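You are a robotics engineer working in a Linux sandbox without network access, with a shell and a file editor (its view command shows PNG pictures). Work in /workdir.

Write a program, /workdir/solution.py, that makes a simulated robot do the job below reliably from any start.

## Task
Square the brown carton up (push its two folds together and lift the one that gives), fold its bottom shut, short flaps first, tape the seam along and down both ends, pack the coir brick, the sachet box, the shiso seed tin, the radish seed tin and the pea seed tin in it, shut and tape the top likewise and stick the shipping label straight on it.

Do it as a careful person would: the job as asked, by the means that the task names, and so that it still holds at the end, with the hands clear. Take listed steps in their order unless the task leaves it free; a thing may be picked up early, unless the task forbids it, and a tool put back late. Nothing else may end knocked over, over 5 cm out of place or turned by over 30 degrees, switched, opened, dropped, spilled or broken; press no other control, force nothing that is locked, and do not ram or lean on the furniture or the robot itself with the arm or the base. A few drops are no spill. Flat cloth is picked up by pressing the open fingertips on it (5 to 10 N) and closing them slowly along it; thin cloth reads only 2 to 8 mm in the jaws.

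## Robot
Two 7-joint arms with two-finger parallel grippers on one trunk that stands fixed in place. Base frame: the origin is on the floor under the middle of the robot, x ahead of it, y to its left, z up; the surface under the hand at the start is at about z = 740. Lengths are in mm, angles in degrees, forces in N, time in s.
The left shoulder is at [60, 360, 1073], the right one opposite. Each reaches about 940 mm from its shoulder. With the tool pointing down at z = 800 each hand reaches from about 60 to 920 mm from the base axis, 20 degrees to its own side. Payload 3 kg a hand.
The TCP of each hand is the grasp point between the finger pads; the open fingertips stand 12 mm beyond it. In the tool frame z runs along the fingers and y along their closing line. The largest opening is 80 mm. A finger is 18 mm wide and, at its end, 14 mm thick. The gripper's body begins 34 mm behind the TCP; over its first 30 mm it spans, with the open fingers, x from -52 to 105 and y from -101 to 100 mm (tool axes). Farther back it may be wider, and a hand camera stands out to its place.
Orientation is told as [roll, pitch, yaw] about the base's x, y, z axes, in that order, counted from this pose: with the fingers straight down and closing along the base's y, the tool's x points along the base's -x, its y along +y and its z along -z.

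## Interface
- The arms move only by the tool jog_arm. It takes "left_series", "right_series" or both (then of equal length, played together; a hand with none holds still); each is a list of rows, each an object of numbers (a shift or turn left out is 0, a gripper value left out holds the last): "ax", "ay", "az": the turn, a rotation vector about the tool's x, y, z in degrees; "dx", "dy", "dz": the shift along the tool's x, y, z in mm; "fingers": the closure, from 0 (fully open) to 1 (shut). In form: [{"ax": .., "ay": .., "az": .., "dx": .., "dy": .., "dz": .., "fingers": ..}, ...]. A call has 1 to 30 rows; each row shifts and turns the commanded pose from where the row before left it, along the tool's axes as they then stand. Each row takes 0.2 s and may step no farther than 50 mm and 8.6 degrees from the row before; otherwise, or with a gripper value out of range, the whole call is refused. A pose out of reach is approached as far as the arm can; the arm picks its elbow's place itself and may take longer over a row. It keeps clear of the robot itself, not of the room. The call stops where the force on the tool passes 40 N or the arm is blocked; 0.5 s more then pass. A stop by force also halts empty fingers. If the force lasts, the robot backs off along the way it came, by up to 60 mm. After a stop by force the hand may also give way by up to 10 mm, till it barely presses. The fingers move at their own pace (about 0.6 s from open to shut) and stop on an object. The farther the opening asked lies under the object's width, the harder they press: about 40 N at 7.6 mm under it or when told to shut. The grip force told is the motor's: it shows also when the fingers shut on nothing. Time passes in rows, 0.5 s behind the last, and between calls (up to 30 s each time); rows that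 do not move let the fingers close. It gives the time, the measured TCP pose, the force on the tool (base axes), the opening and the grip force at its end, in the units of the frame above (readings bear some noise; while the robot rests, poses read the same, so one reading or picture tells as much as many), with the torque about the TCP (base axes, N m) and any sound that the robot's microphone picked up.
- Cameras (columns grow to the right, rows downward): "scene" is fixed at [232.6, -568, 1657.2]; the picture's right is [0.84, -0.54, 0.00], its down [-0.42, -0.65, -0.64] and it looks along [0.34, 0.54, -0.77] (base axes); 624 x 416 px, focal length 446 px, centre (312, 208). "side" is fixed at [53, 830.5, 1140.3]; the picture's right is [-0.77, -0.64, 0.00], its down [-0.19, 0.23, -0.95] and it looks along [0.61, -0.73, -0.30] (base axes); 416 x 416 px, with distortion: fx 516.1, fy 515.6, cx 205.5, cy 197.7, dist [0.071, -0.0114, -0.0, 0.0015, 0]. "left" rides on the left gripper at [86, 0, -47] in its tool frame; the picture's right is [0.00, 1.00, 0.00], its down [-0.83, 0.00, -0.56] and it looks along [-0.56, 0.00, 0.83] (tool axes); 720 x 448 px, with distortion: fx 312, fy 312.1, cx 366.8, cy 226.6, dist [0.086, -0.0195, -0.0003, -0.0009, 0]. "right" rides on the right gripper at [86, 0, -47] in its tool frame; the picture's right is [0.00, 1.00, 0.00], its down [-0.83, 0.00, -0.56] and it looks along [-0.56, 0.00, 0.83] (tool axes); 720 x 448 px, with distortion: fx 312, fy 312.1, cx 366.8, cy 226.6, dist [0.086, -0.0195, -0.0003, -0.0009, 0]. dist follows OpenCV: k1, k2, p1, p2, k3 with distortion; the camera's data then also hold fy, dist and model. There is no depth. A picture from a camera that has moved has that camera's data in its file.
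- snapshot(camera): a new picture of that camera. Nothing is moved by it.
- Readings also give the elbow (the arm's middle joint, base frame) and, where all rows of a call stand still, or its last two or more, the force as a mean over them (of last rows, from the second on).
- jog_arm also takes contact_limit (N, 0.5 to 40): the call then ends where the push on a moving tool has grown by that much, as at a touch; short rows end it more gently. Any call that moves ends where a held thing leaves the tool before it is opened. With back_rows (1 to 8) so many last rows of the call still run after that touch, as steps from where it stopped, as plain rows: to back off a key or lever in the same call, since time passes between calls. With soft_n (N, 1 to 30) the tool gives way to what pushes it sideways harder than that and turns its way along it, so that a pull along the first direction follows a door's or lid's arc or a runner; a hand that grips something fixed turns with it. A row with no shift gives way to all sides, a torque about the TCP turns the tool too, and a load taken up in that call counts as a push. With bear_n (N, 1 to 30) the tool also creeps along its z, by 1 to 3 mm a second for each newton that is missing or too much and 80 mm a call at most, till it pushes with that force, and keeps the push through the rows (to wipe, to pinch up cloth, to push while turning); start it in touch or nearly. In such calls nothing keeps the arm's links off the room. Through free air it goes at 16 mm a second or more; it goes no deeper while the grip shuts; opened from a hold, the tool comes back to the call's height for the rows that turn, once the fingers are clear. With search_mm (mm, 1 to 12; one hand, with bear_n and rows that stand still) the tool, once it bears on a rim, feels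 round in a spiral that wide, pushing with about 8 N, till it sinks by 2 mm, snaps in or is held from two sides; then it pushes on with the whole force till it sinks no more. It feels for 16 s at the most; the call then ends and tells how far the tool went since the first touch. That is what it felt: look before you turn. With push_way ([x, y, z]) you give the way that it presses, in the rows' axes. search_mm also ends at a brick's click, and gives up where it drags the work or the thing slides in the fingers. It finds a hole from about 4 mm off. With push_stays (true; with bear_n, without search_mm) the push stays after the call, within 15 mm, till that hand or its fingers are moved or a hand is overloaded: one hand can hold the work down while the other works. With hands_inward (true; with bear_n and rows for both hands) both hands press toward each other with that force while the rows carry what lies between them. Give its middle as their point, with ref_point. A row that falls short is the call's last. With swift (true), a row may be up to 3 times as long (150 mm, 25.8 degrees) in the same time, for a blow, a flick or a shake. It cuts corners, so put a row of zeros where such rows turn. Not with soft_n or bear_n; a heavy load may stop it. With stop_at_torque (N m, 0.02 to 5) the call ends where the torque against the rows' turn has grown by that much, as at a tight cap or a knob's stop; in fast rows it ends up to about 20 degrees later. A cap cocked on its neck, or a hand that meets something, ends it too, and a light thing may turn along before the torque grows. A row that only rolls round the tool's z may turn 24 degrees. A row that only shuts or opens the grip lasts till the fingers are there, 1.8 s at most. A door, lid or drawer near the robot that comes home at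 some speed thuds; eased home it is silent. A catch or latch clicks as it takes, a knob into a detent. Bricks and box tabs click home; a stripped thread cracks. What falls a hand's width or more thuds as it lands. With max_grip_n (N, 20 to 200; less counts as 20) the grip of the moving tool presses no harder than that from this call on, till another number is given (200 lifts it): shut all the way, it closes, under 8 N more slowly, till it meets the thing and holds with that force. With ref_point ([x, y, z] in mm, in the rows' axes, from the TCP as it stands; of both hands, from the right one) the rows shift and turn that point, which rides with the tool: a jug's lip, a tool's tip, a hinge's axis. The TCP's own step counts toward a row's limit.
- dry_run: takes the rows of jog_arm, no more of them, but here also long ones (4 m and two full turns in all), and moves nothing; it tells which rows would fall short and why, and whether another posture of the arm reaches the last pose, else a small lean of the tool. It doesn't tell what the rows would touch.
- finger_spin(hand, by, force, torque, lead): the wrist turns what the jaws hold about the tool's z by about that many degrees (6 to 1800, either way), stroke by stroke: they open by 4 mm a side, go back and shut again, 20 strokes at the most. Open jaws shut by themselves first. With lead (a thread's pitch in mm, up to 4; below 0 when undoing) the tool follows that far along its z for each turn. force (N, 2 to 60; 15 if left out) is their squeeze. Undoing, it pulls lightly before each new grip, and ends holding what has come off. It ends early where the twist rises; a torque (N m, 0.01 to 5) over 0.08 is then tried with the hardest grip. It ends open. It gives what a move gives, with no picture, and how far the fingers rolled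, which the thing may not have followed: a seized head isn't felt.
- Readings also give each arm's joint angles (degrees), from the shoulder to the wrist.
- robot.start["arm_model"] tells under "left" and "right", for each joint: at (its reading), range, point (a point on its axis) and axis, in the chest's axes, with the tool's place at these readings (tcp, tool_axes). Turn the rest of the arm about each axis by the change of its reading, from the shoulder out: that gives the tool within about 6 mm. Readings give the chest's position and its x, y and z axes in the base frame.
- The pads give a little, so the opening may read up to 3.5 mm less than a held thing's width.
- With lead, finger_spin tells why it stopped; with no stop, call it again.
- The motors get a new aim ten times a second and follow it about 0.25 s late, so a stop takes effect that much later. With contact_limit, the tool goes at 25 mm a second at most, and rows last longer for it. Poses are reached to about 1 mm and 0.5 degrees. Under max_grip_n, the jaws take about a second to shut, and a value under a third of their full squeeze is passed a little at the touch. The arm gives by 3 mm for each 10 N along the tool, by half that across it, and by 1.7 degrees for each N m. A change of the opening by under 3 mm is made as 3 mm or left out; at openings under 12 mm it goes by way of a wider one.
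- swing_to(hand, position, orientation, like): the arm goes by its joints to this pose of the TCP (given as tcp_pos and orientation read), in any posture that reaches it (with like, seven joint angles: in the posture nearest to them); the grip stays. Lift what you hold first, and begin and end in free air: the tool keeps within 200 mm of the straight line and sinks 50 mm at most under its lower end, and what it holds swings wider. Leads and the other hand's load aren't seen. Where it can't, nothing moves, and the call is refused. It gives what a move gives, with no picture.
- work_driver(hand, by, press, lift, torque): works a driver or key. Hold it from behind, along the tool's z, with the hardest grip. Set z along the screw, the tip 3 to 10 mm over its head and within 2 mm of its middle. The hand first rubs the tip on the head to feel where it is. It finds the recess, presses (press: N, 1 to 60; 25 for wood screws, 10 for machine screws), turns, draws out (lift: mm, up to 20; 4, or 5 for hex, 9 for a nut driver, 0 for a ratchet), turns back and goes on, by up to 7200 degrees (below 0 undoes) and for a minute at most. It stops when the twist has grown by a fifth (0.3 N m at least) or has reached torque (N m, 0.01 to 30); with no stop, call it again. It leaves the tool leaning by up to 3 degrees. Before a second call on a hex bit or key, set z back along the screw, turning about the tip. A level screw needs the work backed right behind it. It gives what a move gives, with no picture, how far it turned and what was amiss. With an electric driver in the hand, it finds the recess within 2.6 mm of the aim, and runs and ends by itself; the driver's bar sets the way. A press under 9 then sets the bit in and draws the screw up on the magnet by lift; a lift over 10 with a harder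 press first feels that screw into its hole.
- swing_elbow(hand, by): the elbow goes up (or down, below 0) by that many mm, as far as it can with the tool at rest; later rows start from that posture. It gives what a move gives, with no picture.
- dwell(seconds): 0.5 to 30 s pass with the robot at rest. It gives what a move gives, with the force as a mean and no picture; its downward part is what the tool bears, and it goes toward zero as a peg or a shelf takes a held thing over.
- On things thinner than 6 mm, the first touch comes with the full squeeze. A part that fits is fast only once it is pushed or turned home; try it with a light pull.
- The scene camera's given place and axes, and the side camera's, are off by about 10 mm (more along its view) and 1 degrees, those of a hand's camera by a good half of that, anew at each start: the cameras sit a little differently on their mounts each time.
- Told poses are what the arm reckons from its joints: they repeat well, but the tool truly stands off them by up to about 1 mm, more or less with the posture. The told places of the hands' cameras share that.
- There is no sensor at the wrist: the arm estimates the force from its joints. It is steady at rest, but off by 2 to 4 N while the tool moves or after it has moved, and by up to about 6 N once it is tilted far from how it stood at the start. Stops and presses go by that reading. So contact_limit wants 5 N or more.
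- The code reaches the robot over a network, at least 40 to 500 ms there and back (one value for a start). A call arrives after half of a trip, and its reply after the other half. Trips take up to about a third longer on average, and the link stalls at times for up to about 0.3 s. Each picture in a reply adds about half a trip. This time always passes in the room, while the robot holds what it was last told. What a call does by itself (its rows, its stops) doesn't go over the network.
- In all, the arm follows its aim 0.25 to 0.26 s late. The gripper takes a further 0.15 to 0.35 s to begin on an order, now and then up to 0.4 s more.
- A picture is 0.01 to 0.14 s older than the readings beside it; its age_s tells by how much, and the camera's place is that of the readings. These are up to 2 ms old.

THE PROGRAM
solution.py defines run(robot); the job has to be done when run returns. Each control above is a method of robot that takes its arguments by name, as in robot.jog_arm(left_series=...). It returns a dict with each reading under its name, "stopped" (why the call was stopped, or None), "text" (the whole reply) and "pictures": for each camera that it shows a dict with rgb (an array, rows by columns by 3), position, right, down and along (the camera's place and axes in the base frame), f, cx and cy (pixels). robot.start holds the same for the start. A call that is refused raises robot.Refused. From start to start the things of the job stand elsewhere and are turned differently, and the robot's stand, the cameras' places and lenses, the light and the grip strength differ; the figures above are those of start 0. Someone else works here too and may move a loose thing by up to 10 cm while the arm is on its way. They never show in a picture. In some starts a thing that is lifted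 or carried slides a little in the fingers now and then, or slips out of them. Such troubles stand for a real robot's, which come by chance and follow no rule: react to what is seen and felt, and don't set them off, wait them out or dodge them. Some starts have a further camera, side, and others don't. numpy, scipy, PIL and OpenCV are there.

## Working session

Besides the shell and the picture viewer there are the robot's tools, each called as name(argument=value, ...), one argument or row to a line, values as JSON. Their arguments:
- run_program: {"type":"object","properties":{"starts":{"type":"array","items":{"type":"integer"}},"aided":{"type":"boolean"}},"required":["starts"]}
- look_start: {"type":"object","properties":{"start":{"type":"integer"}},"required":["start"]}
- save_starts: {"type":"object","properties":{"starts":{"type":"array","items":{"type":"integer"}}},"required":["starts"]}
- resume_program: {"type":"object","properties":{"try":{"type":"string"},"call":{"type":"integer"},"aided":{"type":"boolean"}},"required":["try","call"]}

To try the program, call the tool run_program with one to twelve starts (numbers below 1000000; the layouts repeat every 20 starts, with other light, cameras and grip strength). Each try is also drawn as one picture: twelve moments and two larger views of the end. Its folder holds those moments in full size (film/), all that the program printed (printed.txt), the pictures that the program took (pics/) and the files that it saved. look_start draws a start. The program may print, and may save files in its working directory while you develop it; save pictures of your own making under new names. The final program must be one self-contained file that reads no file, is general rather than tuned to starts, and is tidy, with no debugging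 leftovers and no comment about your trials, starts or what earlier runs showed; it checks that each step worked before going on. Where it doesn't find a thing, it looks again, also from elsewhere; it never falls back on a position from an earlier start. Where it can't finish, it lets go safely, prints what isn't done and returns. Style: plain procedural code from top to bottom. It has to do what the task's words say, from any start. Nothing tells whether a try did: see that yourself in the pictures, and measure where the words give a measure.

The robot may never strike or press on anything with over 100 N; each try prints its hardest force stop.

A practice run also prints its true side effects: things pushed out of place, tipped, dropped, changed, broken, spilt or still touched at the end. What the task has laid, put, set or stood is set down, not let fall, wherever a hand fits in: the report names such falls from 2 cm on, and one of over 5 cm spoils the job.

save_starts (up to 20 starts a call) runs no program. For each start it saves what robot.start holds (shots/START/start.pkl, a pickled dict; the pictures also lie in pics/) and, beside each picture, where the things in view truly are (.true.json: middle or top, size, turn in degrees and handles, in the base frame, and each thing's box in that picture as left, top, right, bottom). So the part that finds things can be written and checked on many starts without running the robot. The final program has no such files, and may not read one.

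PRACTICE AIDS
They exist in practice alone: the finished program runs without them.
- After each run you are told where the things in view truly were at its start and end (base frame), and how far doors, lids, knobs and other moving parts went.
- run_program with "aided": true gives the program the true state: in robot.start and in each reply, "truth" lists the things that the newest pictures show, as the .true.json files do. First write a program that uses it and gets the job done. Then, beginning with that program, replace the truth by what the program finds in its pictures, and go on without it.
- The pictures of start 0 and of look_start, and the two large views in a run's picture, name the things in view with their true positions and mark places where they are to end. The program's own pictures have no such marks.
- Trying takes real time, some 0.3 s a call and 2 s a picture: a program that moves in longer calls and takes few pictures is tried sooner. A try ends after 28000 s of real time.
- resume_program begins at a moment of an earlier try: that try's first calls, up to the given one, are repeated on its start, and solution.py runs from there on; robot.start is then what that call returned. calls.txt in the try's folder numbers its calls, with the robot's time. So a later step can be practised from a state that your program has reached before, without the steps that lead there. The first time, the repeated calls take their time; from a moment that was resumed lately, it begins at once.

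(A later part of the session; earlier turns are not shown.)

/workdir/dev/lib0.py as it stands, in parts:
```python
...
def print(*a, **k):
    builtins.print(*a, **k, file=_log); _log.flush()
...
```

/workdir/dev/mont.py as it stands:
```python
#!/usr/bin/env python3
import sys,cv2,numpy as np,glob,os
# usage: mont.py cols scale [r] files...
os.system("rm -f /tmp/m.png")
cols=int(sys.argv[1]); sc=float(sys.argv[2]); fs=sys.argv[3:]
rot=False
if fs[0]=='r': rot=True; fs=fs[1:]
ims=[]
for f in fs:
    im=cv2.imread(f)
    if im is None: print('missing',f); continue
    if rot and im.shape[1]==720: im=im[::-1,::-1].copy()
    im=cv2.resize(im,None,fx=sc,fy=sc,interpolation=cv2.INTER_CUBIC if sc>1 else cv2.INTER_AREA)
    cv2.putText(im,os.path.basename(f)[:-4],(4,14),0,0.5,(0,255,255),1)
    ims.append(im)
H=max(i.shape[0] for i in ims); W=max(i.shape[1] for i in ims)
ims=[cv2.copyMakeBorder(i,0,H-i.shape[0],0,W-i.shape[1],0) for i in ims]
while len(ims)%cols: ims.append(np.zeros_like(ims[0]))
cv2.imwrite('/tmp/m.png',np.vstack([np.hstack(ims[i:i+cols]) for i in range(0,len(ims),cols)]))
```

```bash
cd /workdir/runs/088_start16; grep -v "swung\|^ready\|  best\|  plan" log.txt | cut -c1-300; ls *.png | tr '\n' ' '
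```

```text
carton [536.5   1.3   0. ] 127.0
caged #847 t=1422 c=[475.0, -45.0, 792.0] yaw 127.0 tilt 90 [89.0] baT=90 frT=90 leT=90 riT=92 | FL[ 4.2  1.9 -0.5] FR[-2.3 -2.1  1.5]
turned #851 t=1432 c=[583.0, -52.0, 792.0] yaw -150.0 tilt 90 [89.0] baT=90 frT=90 leT=90 riT=91 | FL[-1.8  4.1  1.2] FR[ 2.  -3.3 -0.3]
open #854 t=1435 c=[583.0, -51.0, 792.0] yaw -150.0 tilt 90 [89.0] baT=90 frT=90 leT=90 riT=91 | FL[ 0.2 -0.6  0. ] FR[0.7 0.4 0. ]
MARK round 855 t=1438
carton [544.5  15.7   0. ] 30.0
 qL [-95.  69. 108. 146. -61.  62.  -8.] qR [-110.  -30.   87.  143.   99.   73.  -12.]
at 871 {'centre': [622.0, -400.0, 815.0], 'size': [76.0, 100.0, 0.0], 'yaw': -90.0, 'tilt': 0, 'foot_top_z': [814.0, 816.0]} w 33.8 FR [-0.3  1.1  3.2] FL [-0.7  0.7  0.5] p [ 582.6 -407.3  820.9]
lifted 875 {'centre': [624.0, -400.0, 823.0], 'size': [76.0, 100.0, 0.0], 'yaw': -90.0, 'tilt': 0, 'foot_top_z': [815.0, 830.0]} w 33.8 FR [-1.3  2.5  2. ] FL [-0.6  0.8  0.5] p [ 585.  -407.4  844.6]
pinched 880 {'centre': [631.0, -399.0, 829.0], 'size': [76.0, 100.0, 0.0], 'yaw': -90.0, 'tilt': 7, 'foot_top_z': [815.0, 843.0]} w 0.3 FR [0.7 1.8 1.8] FL [-0.6  0.9  0.6] p [ 585.1 -407.4  844.4]
up 885 {'centre': [618.0, -400.0, 932.0], 'size': [76.0, 100.0, 0.0], 'yaw': -90.0, 'tilt': 52, 'foot_top_z': [894.0, 971.0]} w 0.3 FR [0.8 1.5 2.7] FL [0.2 0.4 0.9] p [ 585.  -407.8  972.3]
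MARK up 885 t=1471
 qL [-95.  69. 108. 146. -61.  62.  -8.] qR [-73. -36.  94. 131. 107.  66.   4.]
over 891 {'centre': [579.0, -1.0, 969.0], 'size': [76.0, 100.0, 0.0], 'yaw': -60.0, 'tilt': 53, 'foot_top_z': [930.0, 1008.0]} w 0.3 FR [ 0.6 -0.4  2.5] FL [ 0.1 -0.1  0.6] p [ 554.6  -24.3 1009.1]
laid 896 {'centre': [569.0, -8.0, 867.0], 'size': [76.0, 100.0, 0.0], 'yaw': -60.0, 'tilt': 25, 'foot_top_z': [845.0, 890.0]} w 0.3 FR [-0.2  1.1  1.8] FL [-0.2  0.2  0.8] p [534.3 -37.2 891. ]
 qL [-34.  74.  89.  95. -57.  76. -56.] qR [-85. -42. 110. 135. 120.  69.  -9.]
look 901 {'centre': [568.0, -8.0, 867.0], 'size': [76.0, 100.0, 0.0], 'yaw': -60.0, 'tilt': 26, 'foot_top_z': [845.0, 890.0]} w 0.3 FR [1.3 0.9 0.9] FL [-1.1  1.7  0.8] p [534.  -36.9 891.3]
pinned 907 {'centre': [568.0, -9.0, 867.0], 'size': [76.0, 100.0, 0.0], 'yaw': -60.0, 'tilt': 37, 'foot_top_z': [845.0, 890.0]} w 0.3 FR [ 2.9  1.8 -0.7] FL [-0.4  0.9  9.1] p [534.6 -36.5 890.8]
open 911 {'centre': [566.0, -10.0, 864.0], 'size': [76.0, 100.0, 0.0], 'yaw': -60.0, 'tilt': 26, 'foot_top_z': [845.0, 883.0]} w 14.3 FR [1.  0.4 2.2] FL [-0.1  0.3  8.5] p [533.7 -37.3 890.9]
back 915 {'centre': [561.0, -13.0, 846.0], 'size': [76.0, 100.0, 0.0], 'yaw': -60.0, 'tilt': 3, 'foot_top_z': [845.0, 847.0]} w 14.3 FR [1.1 0.3 1.1] FL [-0.3  0.3  8.9] p [524.8 -68.8 915. ]
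off 920 {'centre': [561.0, -13.0, 845.0], 'size': [76.0, 100.0, 0.0], 'yaw': -60.0, 'tilt': 2, 'foot_top_z': [845.0, 846.0]} w 14.3 FR [0.2 1.3 1.6] FL [0.1 0.8 8.9] p [ 526.1 -236.1 1030.3]
[-0.3  1.5  7.4]
[-1.2  1.9  7.8]
[-0.8  1.2  8.2]
[-0.1  0.9  6.3]
[-0.7  1.7  5.1]
[-2.9  0.   5.4]
[-0.6  1.7  5.8]
[0.  0.7 6.4]
[-0.1  1.1  4.8]
[-0.4  2.   4.6]
[-0.3  0.1  4.1]
[0.2 0.4 3.2]
pressed 961 {'centre': [561.0, -13.0, 845.0], 'size': [76.0, 100.0, 0.0], 'yaw': -60.0, 'tilt': 0, 'foot_top_z': [845.0, 845.0]} w 14.3 FR [0.3 1.5 1.3] FL [-1.  -0.7  0.5] p [ 526.4 -235.7 1030. ]
film.png l870.png l874.png l879.png l884.png l890.png l895.png l900.png l906.png l910.png l914.png l919.png l960.png r869.png r873.png r878.png r883.png r889.png r894.png r899.png r905.png r909.png r913.png r918.png r959.png s868.png s872.png s877.png s882.png s888.png s893.png s898.png s904.png s908.png s912.png s917.png s958.png w846.png w850.png w853.png 
```

```bash
cd /workdir/runs/088_start16; python3 /workdir/dev/mont.py 3 0.8 l900.png r899.png s898.png l906.png l960.png s958.png
```

```text
(no output)
```

View /tmp/m.png

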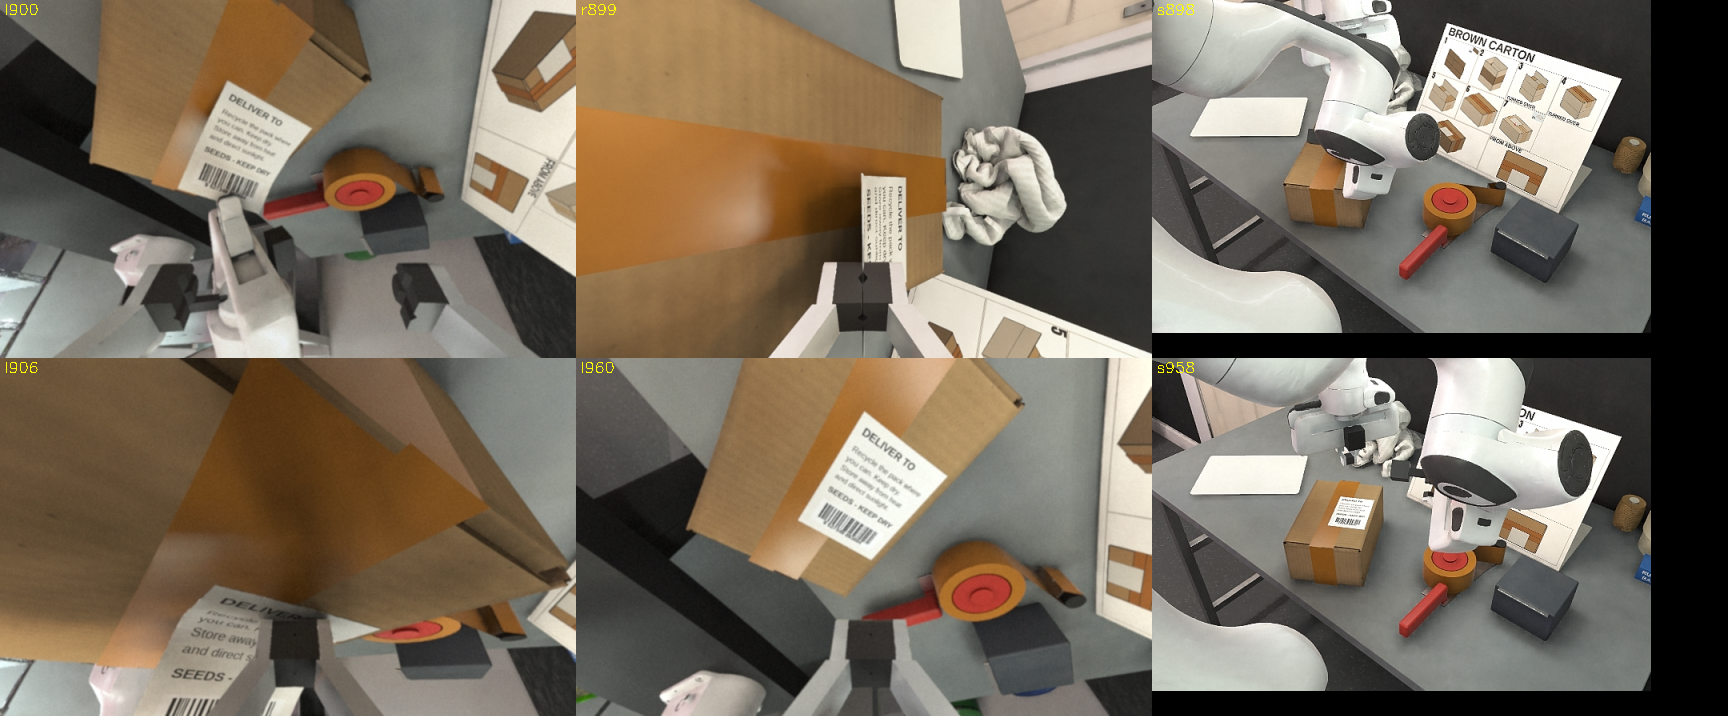

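```bash
cd /workdir/dev; cat vis.py; cat e6.py | tail -60; ls; ls /workdir/runs | head -100 | tr '\n' ' '
```

```text
import numpy as np, cv2
from scipy.spatial.transform import Rotation as Rot
from scipy.optimize import least_squares

def camera_of(pic, fix=None):
    axes = np.column_stack([pic['right'], pic['down'], pic['along']])
    u, _, vt = np.linalg.svd(axes); axes = u @ vt
    place = np.array(pic['position'], float)
    if fix is None: fix = pic.get('fix', np.zeros(6))
    return place + axes @ fix[:3], axes @ Rot.from_rotvec(np.radians(fix[3:])).as_matrix()

def project(pic, P):
    place, axes = camera_of(pic)
    d = (np.asarray(P, float) - place) @ axes
    z = np.where(d[..., 2] > 1, d[..., 2], np.nan)
    x, y = d[..., 0] / z, d[..., 1] / z
    if pic.get('dist') is not None:
        k1, k2, p1, p2, k3 = pic['dist']
        r = x * x + y * y
        r = np.where(r < 3, r, np.nan)
        s = 1 + r * (k1 + r * (k2 + r * k3))
        x, y = x * s + 2 * p1 * x * y + p2 * (r + 2 * x * x), y * s + p1 * (r + 2 * y * y) + 2 * p2 * x * y
    return np.nan_to_num(np.stack([x * pic['f'] + pic['cx'], y * pic.get('fy', pic['f']) + pic['cy']], -1), nan=-999)

def rays(pic, uv):
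    K = np.array([[pic['f'], 0, pic['cx']], [0, pic.get('fy', pic['f']), pic['cy']], [0, 0, 1]])
    n = cv2.undistortPointsIter(np.asarray(uv, float).reshape(-1, 1, 2), K, pic.get('dist'), None, None, (3, 20, 1e-6)).reshape(-1, 2)
    place, axes = camera_of(pic)
    d = np.column_stack([n, np.ones(len(n))]) @ axes.T
    return place, d / np.linalg.norm(d, axis=1)[:, None]

def on_plane(pic, uv, z):
    o, d = rays(pic, uv)
    return o + d * ((z - o[2]) / d[:, 2])[:, None]

def finger_mask(pic):
    h, w = pic['rgb'].shape[:2]
    m = np.full((h, w), 255, np.uint8)
    cv2.fillPoly(m, [np.array([[60, 448], [150, 335], [265, 320], [265, 448]]), np.array([[470, 448], [470, 320], [590, 335], [680, 448]])], 0)
    return m

def plan_view(pic, z, centre, half, res):
    a = np.arange(-half, half, res)
    X, Y = np.meshgrid(centre[0] - a, centre[1] - a, indexing='ij')
    uv = project(pic, np.stack([X, Y, np.full_like(X, z)], -1)).astype(np.float32)
    return cv2.remap(pic['rgb'], uv[..., 0], uv[..., 1], cv2.INTER_CUBIC), cv2.remap(finger_mask(pic), uv[..., 0], uv[..., 1], cv2.INTER_NEAREST)

def calibrate(pics, centre, z=775, verbose=False):
    sift = cv2.SIFT_create(contrastThreshold=0.02, enable_precise_upscale=True)
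    feats = []
    half, res = 330, 0.8
    for pic in pics:
        pic['fix'] = np.zeros(6)
        im, mask = plan_view(pic, z, centre, half, res)
        kp, des = sift.detectAndCompute(cv2.cvtColor(im, cv2.COLOR_RGB2GRAY), cv2.erode(mask, np.ones((15, 15))))
        keep = [i for i, k in enumerate(kp) if k.size < 14]
        pt = np.array([kp[i].pt for i in keep])
        P = np.column_stack([centre[0] + half - pt[:, 1] * res, centre[1] + half - pt[:, 0] * res, np.full(len(pt), z)])
        place, axes = camera_of(pic)
        d = (P - place) @ axes
        feats.append((P, d / np.linalg.norm(d, axis=1)[:, None], des[keep]))
    pairs = []
    for i in range(len(pics)):
        for j in range(i):
            near = (np.linalg.norm(feats[i][0][:, None] - feats[j][0][None], axis=2) < 60).astype(np.uint8)
            m = [a[0] for a in cv2.BFMatcher().knnMatch(feats[i][2], feats[j][2], k=2, mask=near) if len(a) == 2 and a[0].distance < min(0.7 * a[1].distance, 230)]
            if m: pairs.append((i, j, feats[i][1][[a.queryIdx for a in m]], feats[j][1][[a.trainIdx for a in m]]))
    def errors(fix):
        cams = [camera_of(p, fix) for p in pics]
        out = []
        for i, j, a, b in pairs:
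            a, b = a @ cams[i][1].T, b @ cams[j][1].T
            base = cams[i][0] - cams[j][0]
            spread = np.hypot(np.linalg.norm(np.cross(base, a), axis=1), np.linalg.norm(np.cross(base, b), axis=1))
            out.append(np.cross(a, b) @ base / spread * pics[i]['f'])
        return np.concatenate(out)
    fix = np.zeros(6)
    prior = np.array([5, 5, 7, .6, .6, .6])
    for scale in (10, 6, 3, 2, 1, 1, 0.6, 0.6):
        weight = 1 / (1 + (errors(fix) / scale) ** 2)
        fix = least_squares(lambda f: np.concatenate([errors(f) * weight, f / prior * 2]), fix).x
    e = errors(fix)
    if verbose: print('n', len(e), 'inl', (abs(e) < 1).sum(), 'med', np.median(abs(e)).round(2), 'before', np.median(abs(errors(np.zeros(6)))).round(2), 'fix', fix.round(2), [len(p[2]) for p in pairs])
    for p in pics: p['fix'] = fix
    return fix
def run(robot):
    init(robot)
    tl, trr = V(540, 330, 760), V(560, -290, 770)
    views = [((-120, 0, 300), 0), ((-10, 110, 280), -70), ((-190, 40, 240), -15), ((-10, -110, 280), 70), ((30, 0, 300), 0)]
    for k, (d, yaw) in enumerate(views):
        x = Rz(yaw) @ V(-1, 0, 0)
        move(left=cam_pose(tl + d, tl, x=x), right=cam_pose(trr + d, trr, x=x)); report()
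        snap('left', 'cl%d' % k); snap('right', 'cr%d' % k)
arm.py
cl0.py
e1.py
e10.py
e11.py
e12.py
e13.py
e14.py
e15.py
e16.py
e17.py
e18.py
e19.py
e2.py
e20.py
e21.py
e22.py
e23.py
e24.py
e25.py
e26.py
e27.py
e28.py
e29.py
e3.py
e30.py
e31.py
e4.py
e5.py
e6.py
e7.py
e8.py
e9.py
end0.py
fl0.py
gun0.py
k1.py
k10.py
k11.py
k12.py
k13.py
k14.py
k15.py
k16.py
k17.py
k18.py
k19.py
k2.py
k3.py
k4.py
k5.py
k6.py
k7.py
k8.py
k9.py
kin.py
kin2.py
last.sh
lay.py
lay2.py
lib0.py
mk.sh
mk2.sh
mont.py
off.py
off2.py
sq0.py
src
top.py
top2.py
tp.py
truth_all.pkl
v1.py
v2.py
v3.py
vis.py
002_start16 003_start12 004_start12 005_start12 006_start12 007_start12 008_start12 009_start16 010_start16 011_start16 012_start16 013_start16 014_start16 015_start16 015_start3 016_start16 017_start16 018_start16 019_start16 020_start16 021_start16 022_start16 023_start16 024_start16 025_start16 026_start16 027_start16 028_start16 029_start16 030_start16 031_start16 032_start16 033_start16 034_start16 035_start16 036_start16 037_start16 038_start16 039_start16 040_start16 041_start16 042_start16 043_start16 044_start16 045_start16 046_start16 047_start16 048_start16 049_start16 050_start16 051_start16 052_start10 052_start7 053_start16 054_start16 055_start16 056_start16 057_start16 058_start16 059_start16 060_start16 061_start16 062_start16 063_start16 064_start16 065_start16 066_start16 067_start16 068_start16 069_start16 070_start16 071_start16 072_start16 073_start16 074_start16 075_start16 076_start16 077_start16 078_start16 079_start16 080_start16 081_start16 082_start16 083_start16 084_start16 085_start16 086_start16 087_start16 088_start16 
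```

```bash
cd /workdir; ls shots/0 shots/0/pics; python3 - <<'EOF'
import pickle, numpy as np
d = pickle.load(open('/workdir/dev/truth_all.pkl','rb'))
print(type(d), len(d))
for k in range(20):
    t = d[k]
    t = t if isinstance(t, dict) else {x['name']: x for x in t}
    s = pickle.load(open('/workdir/shots/%d/start.pkl' % k, 'rb'))
    def f(n):
        x = t.get(n)
        return '%4d %4d %4d' % (*x['centre'][:2], x['yaw']) if x else '   -    -    -'
    print('%2d' % k, 'carton', f('brown carton'), '| label', f('shipping label'), '| gun', f('red tape gun'), '| board', f('picking board'), '| L', np.round(s['left_tcp_pos']).astype(int), 'R', np.round(s['right_tcp_pos']).astype(int), 'side' in s['pictures'])
EOF
python3 dev/mont.py 3 0.9 shots/5/pics/*scene.png shots/5/pics/*left.png shots/5/pics/*right.png shots/2/pics/*scene.png shots/2/pics/*left.png shots/2/pics/*right.png
```

```text
shots/0:
pics
start.pkl

shots/0/pics:
000_left.json
000_left.png
000_left.true.json
000_right.json
000_right.png
000_right.true.json
000_scene.json
000_scene.png
000_scene.true.json
000_side.json
000_side.png
000_side.true.json
<class 'dict'> 20
 0 carton  589   55  -93 | label  639 -457 -101 | gun    -    -    - | board  626  369   32 | L [ 546  390 1030] R [ 407  -54 1049] True
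 1 carton  456   78  -90 | label  512 -456  -99 | gun    -    -    - | board  534  398  -81 | L [ 489  460 1031] R [ 406  -62 1054] True
 2 carton  405   29  -69 | label  523 -452  -92 | gun  500 -290   13 | board  527  363 -156 | L [ 447  343 1047] R [ 553 -115 1044] True
 3 carton  587   50  -88 | label  662 -518  -82 | gun    -    -    - | board    -    -    - | L [ 461  273 1076] R [ 521 -115 1009] True
 4 carton  483  106  -70 | label  533 -408  -92 | gun    -    -    - | board    -    -    - | L [ 477  414 1084] R [ 573   -4 1009] True
 5 carton  425  116  -59 | label  483 -409  -90 | gun  498 -236   11 | board  502  422   74 | L [ 412  442 1068] R [ 599   -9 1051] True
 6 carton  610  135  -86 | label  649 -406  -95 | gun    -    -    - | board  641  431    7 | L [ 503  477 1059] R [ 543  -27 1048] True
 7 carton  410  105  -90 | label  472 -400  -90 | gun    -    -    - | board  465  443   73 | L [ 424  535 1051] R [ 483   43 1026] True
 8 carton  560    5  -90 | label  622 -500  -90 | gun    -    -    - | board  557  309  -90 | L [ 518  283 1013] R [ 566 -124 1003] True
 9 carton  460  -45  -90 | label  522 -550  -90 | gun    -    -    - | board    -    -    - | L [ 520  281 1076] R [ 561  -98 1010] True
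10 carton  648  204  -78 | label  700 -362  -85 | gun  620 -154   10 | board    -    -    - | L [ 388  389 1085] R [484  40 979] True
11 carton  582   53  -95 | label  660 -506  -94 | gun  607 -323   13 | board  645  305   95 | L [ 546  304 1010] R [ 666 -131 1066] True
12 carton  537  -24  -80 | label  622 -550  -90 | gun    -    -    - | board  635  309  -39 | L [ 593  364 1006] R [ 585 -107 1082] True
13 carton  401   47  -98 | label  488 -461  -94 | gun    -    -    - | board  471  361   31 | L [ 368  358 1050] R [ 562  -10 1065] True
14 carton  580   84  -65 | label  672 -456  -99 | gun    -    -    - | board  625  401   29 | L [ 519  446 1008] R [ 483  -46 1040] True
15 carton  503   77  -94 | label  621 -471  -79 | gun    -    -    - | board  616  399 -171 | L [ 539  376 1020] R [483 -46 990] True
16 carton  560  105  -90 | label  622 -400  -90 | gun    -    -    - | board  595  406   41 | L [487 427 997] R [ 479  -79 1000] True
17 carton    -    -    - | label  550 -454  -94 | gun  490 -287    9 | board  466  354 -170 | L [465 476 992] R [ 619  -27 1046] True
18 carton  545   11  -68 | label  621 -508  -85 | gun  601 -327    9 | board    -    -    - | L [ 501  393 1082] R [ 553 -180  986] True
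19 carton  481   61  -89 | label  572 -450  -90 | gun    -    -    - | board  574  374   41 | L [ 481  460 1007] R [ 481  -66 1030] True
```

View /tmp/m.png

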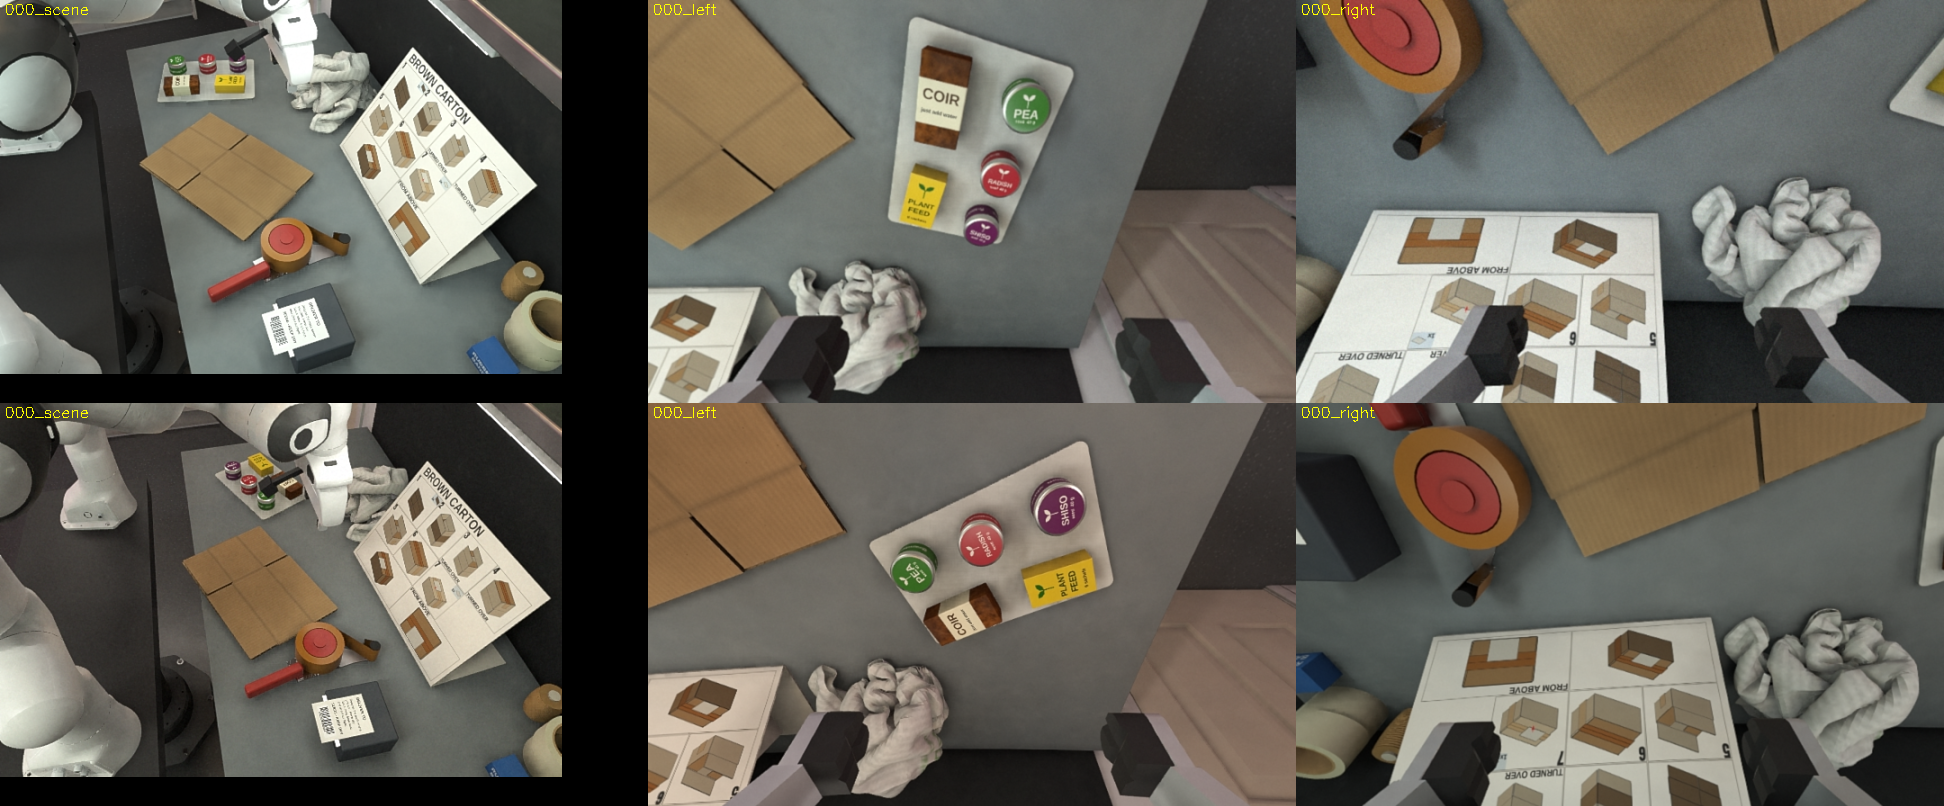

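```bash
cd /workdir/runs; for r in 073 075 081 082; do echo == $r; grep "^caged\|^turned\|^clamped\|^carried\|^carton\|^down" ${r}_start16/log.txt | cut -c1-200; done; ls 082_start16/*.png 081_start16/*.png | tr '\n' ' ' | sed 's/08._start16\///g'
```

```text
== 073
carton [560.1   0.5   0. ] -49.0
carton [559.1   0.5   0. ] -49.0
caged #244 t=401 c=[501.0, -50.0, 866.0] yaw -49.0 tilt 90 [89.0] baB=90 frB=90 leB=90 riB=90 | FL[ 3.3  0.9 -0.5] FR[ 0.1 -0.7  0.8]
turned #248 t=410 c=[607.0, -61.0, 866.0] yaw 40.0 tilt 90 [89.0] baB=90 frB=90 leB=90 riB=90 | FL[ 0.   1.3 -0.1] FR[0.2 0.1 0.5]
carton [557.5  -1.    0. ] 40.0
caged #271 t=443 c=[607.0, -60.0, 866.0] yaw 41.0 tilt 90 [89.0] baB=90 frB=90 leB=90 riB=90 | FL[2.2 1.9 1. ] FR[-1.5 -2.   0.6]
turned #274 t=451 c=[619.0, 49.0, 866.0] yaw 130.0 tilt 90 [89.0] baB=90 frB=90 leB=90 riB=90 | FL[0.8 1.  0.5] FR[0.5 0.3 0.2]
carton [559.9  -1.5   0. ] -49.0
== 075
carton [548.  -1.   0.] 180.0
clamped #377 t=623 c=[548.0, 76.0, 866.0] yaw 180.0 tilt 90 [91.0] baB=90 frB=90 leB=90 riB=90 | FL[-0.1  9.1  0.4] FR[ 0.3 -7.1  3.7]
carried #380 t=631 c=[547.0, 76.0, 867.0] yaw -26.0 tilt 90 [91.0] baB=90 frB=90 leB=90 riB=90 | FL[ 0.6  6.9 -1.2] FR[-0.3 -4.8  3.2]
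down #383 t=633 c=[547.0, 76.0, 855.0] yaw -21.0 tilt 90 [91.0] baB=90 frB=90 leB=90 riB=90 | FL[ 0.7  6.5 -0.6] FR[ 0.  -5.4  3.7]
clamped #394 t=647 c=[547.0, 78.0, 854.0] yaw -88.0 tilt 91 [91.0] baB=90 frB=90 leB=90 riB=90 | FL[-1.7  9.3  1.3] FR[-1.4 -8.8  5.6]
carried #397 t=654 c=[557.0, 93.0, 805.0] yaw 0.0 tilt 92 [91.0] baB=90 frB=90 riB=90 | FL[ 0.2  7.2 -0.1] FR[ 1.2 -7.1  1.7]
down #400 t=656 c=[558.0, 94.0, 797.0] yaw 0.0 tilt 92 [91.0] baB=90 frB=90 riB=90 | FL[0.  8.  2.2] FR[ 1.  -6.6  7.5]
carton [557.  15.   0.] 0.0
== 081
carton [557.  15.   0.] 0.0
carton [557.  16.   0.] 0.0
carton [554.7  16.    0. ] -1.0
carton [554.7  16.    0. ] -1.0
carton [554.7  16.    0. ] -1.0
carton [554.7  16.    0. ] -1.0
carton [554.7  16.    0. ] -1.0
carton [554.7  16.    0. ] -1.0
carton [554.  17.   0.] 0.0
carton [552.  17.   0.] 0.0
carton [551.7  15.    0. ] -1.0
caged #641 t=1051 c=[554.0, 92.0, 792.0] yaw -1.0 tilt 90 [90.9] baT=40 frT=38 leT=87 riT=92 | FL[-0.4  2.3  0.2] FR[0.8 1.  0.4]
turned #644 t=1057 c=[608.0, 60.0, 792.0] yaw -50.0 tilt 90 [90.9] baT=40 frT=38 leT=87 riT=92 | FL[2.1 1.8 0.6] FR[ 0.6 -0.8  0.8]
carton [550.   10.5   0. ] -50.0
carton [550.   10.5   0. ] -50.0
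caged #733 t=1220 c=[609.0, 60.0, 792.0] yaw -50.0 tilt 90 [91.0] baB=90 baT=90 frT=90 leT=90 riB=90 riT=92 | FL[2.9 2.7 1. ] FR[-3.4 -2.6  0.4]
turned #736 t=1227 c=[505.0, 54.0, 792.0] yaw 40.0 tilt 90 [91.0] baT=90 frT=90 leT=90 riB=90 riT=92 | FL[-1.5  4.4 -0.3] FR[ 2.7 -3.   0.3]
carton [554.5  -6.    0. ] 40.0
caged #756 t=1253 c=[506.0, 53.0, 792.0] yaw 39.0 tilt 90 [91.0] baB=90 baT=90 frB=90 frT=90 leT=90 riT=92 | FL[2.7 2.4 0. ] FR[-1.6 -1.5  0.2]
turned #759 t=1261 c=[471.0, -70.0, 792.0] yaw 125.0 tilt 90 [91.0] baB=90 baT=90 frB=90 frT=90 leT=90 riT=92 | FL[-1.7  4.5  0. ] FR[ 1.3 -2.3  0.2]
carton [533.3 -25.7   0. ] -54.0
== 082
carton [550.   10.5   0. ] -50.0
caged #733 t=1220 c=[609.0, 61.0, 792.0] yaw -50.0 tilt 90 [89.0] baT=90 frT=90 leT=90 riB=90 riT=92 | FL[ 6.3  4.7 -0.2] FR[-6.9 -5.6  1. ]
turned #736 t=1227 c=[507.0, 80.0, 792.0] yaw 40.0 tilt 90 [89.0] baT=90 frT=90 leT=90 riB=90 riT=92 | FL[-4.   7.1 -0.1] FR[ 5.2 -6.1 -0.1]
carton [556.5  21.    0. ] 40.0
caged #752 t=1250 c=[508.0, 80.0, 792.0] yaw 39.0 tilt 90 [89.0] baB=90 baT=90 frB=90 frT=90 leT=90 riT=92 | FL[ 6.1  4.6 -0.3] FR[-4.8 -3.6  1.8]
turned #755 t=1258 c=[477.0, -43.0, 792.0] yaw 127.0 tilt 90 [89.0] baB=90 baT=90 frB=90 frT=90 leT=90 riT=92 | FL[-1.6  4.2 -1.3] FR[ 2.7 -4.   0.7]
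carton [538.5   3.3   0. ] -53.0
film.png good444.png good471.png good501.png good528.png good555.png gun659.png gun777.png held450.png held477.png held507.png held534.png held561.png in460.png in487.png in517.png in544.png in571.png stop_left.png stop_right.png stop_scene.png stop_side.png tape720.png w415.png w419.png w431.png w435.png w455.png w462.png w482.png w489.png w512.png w519.png w539.png w546.png w566.png w573.png w586.png w590.png w604.png w608.png w624.png w628.png w640.png w643.png w647.png w650.png w665.png w669.png w718.png w732.png w735.png w739.png w742.png w755.png w758.png w762.png w765.png w783.png w787.png film.png gun769.png lab0.png lab1.png tape832.png w732.png w735.png w738.png w751.png w754.png w757.png w775.png w779.png w830.png 
```

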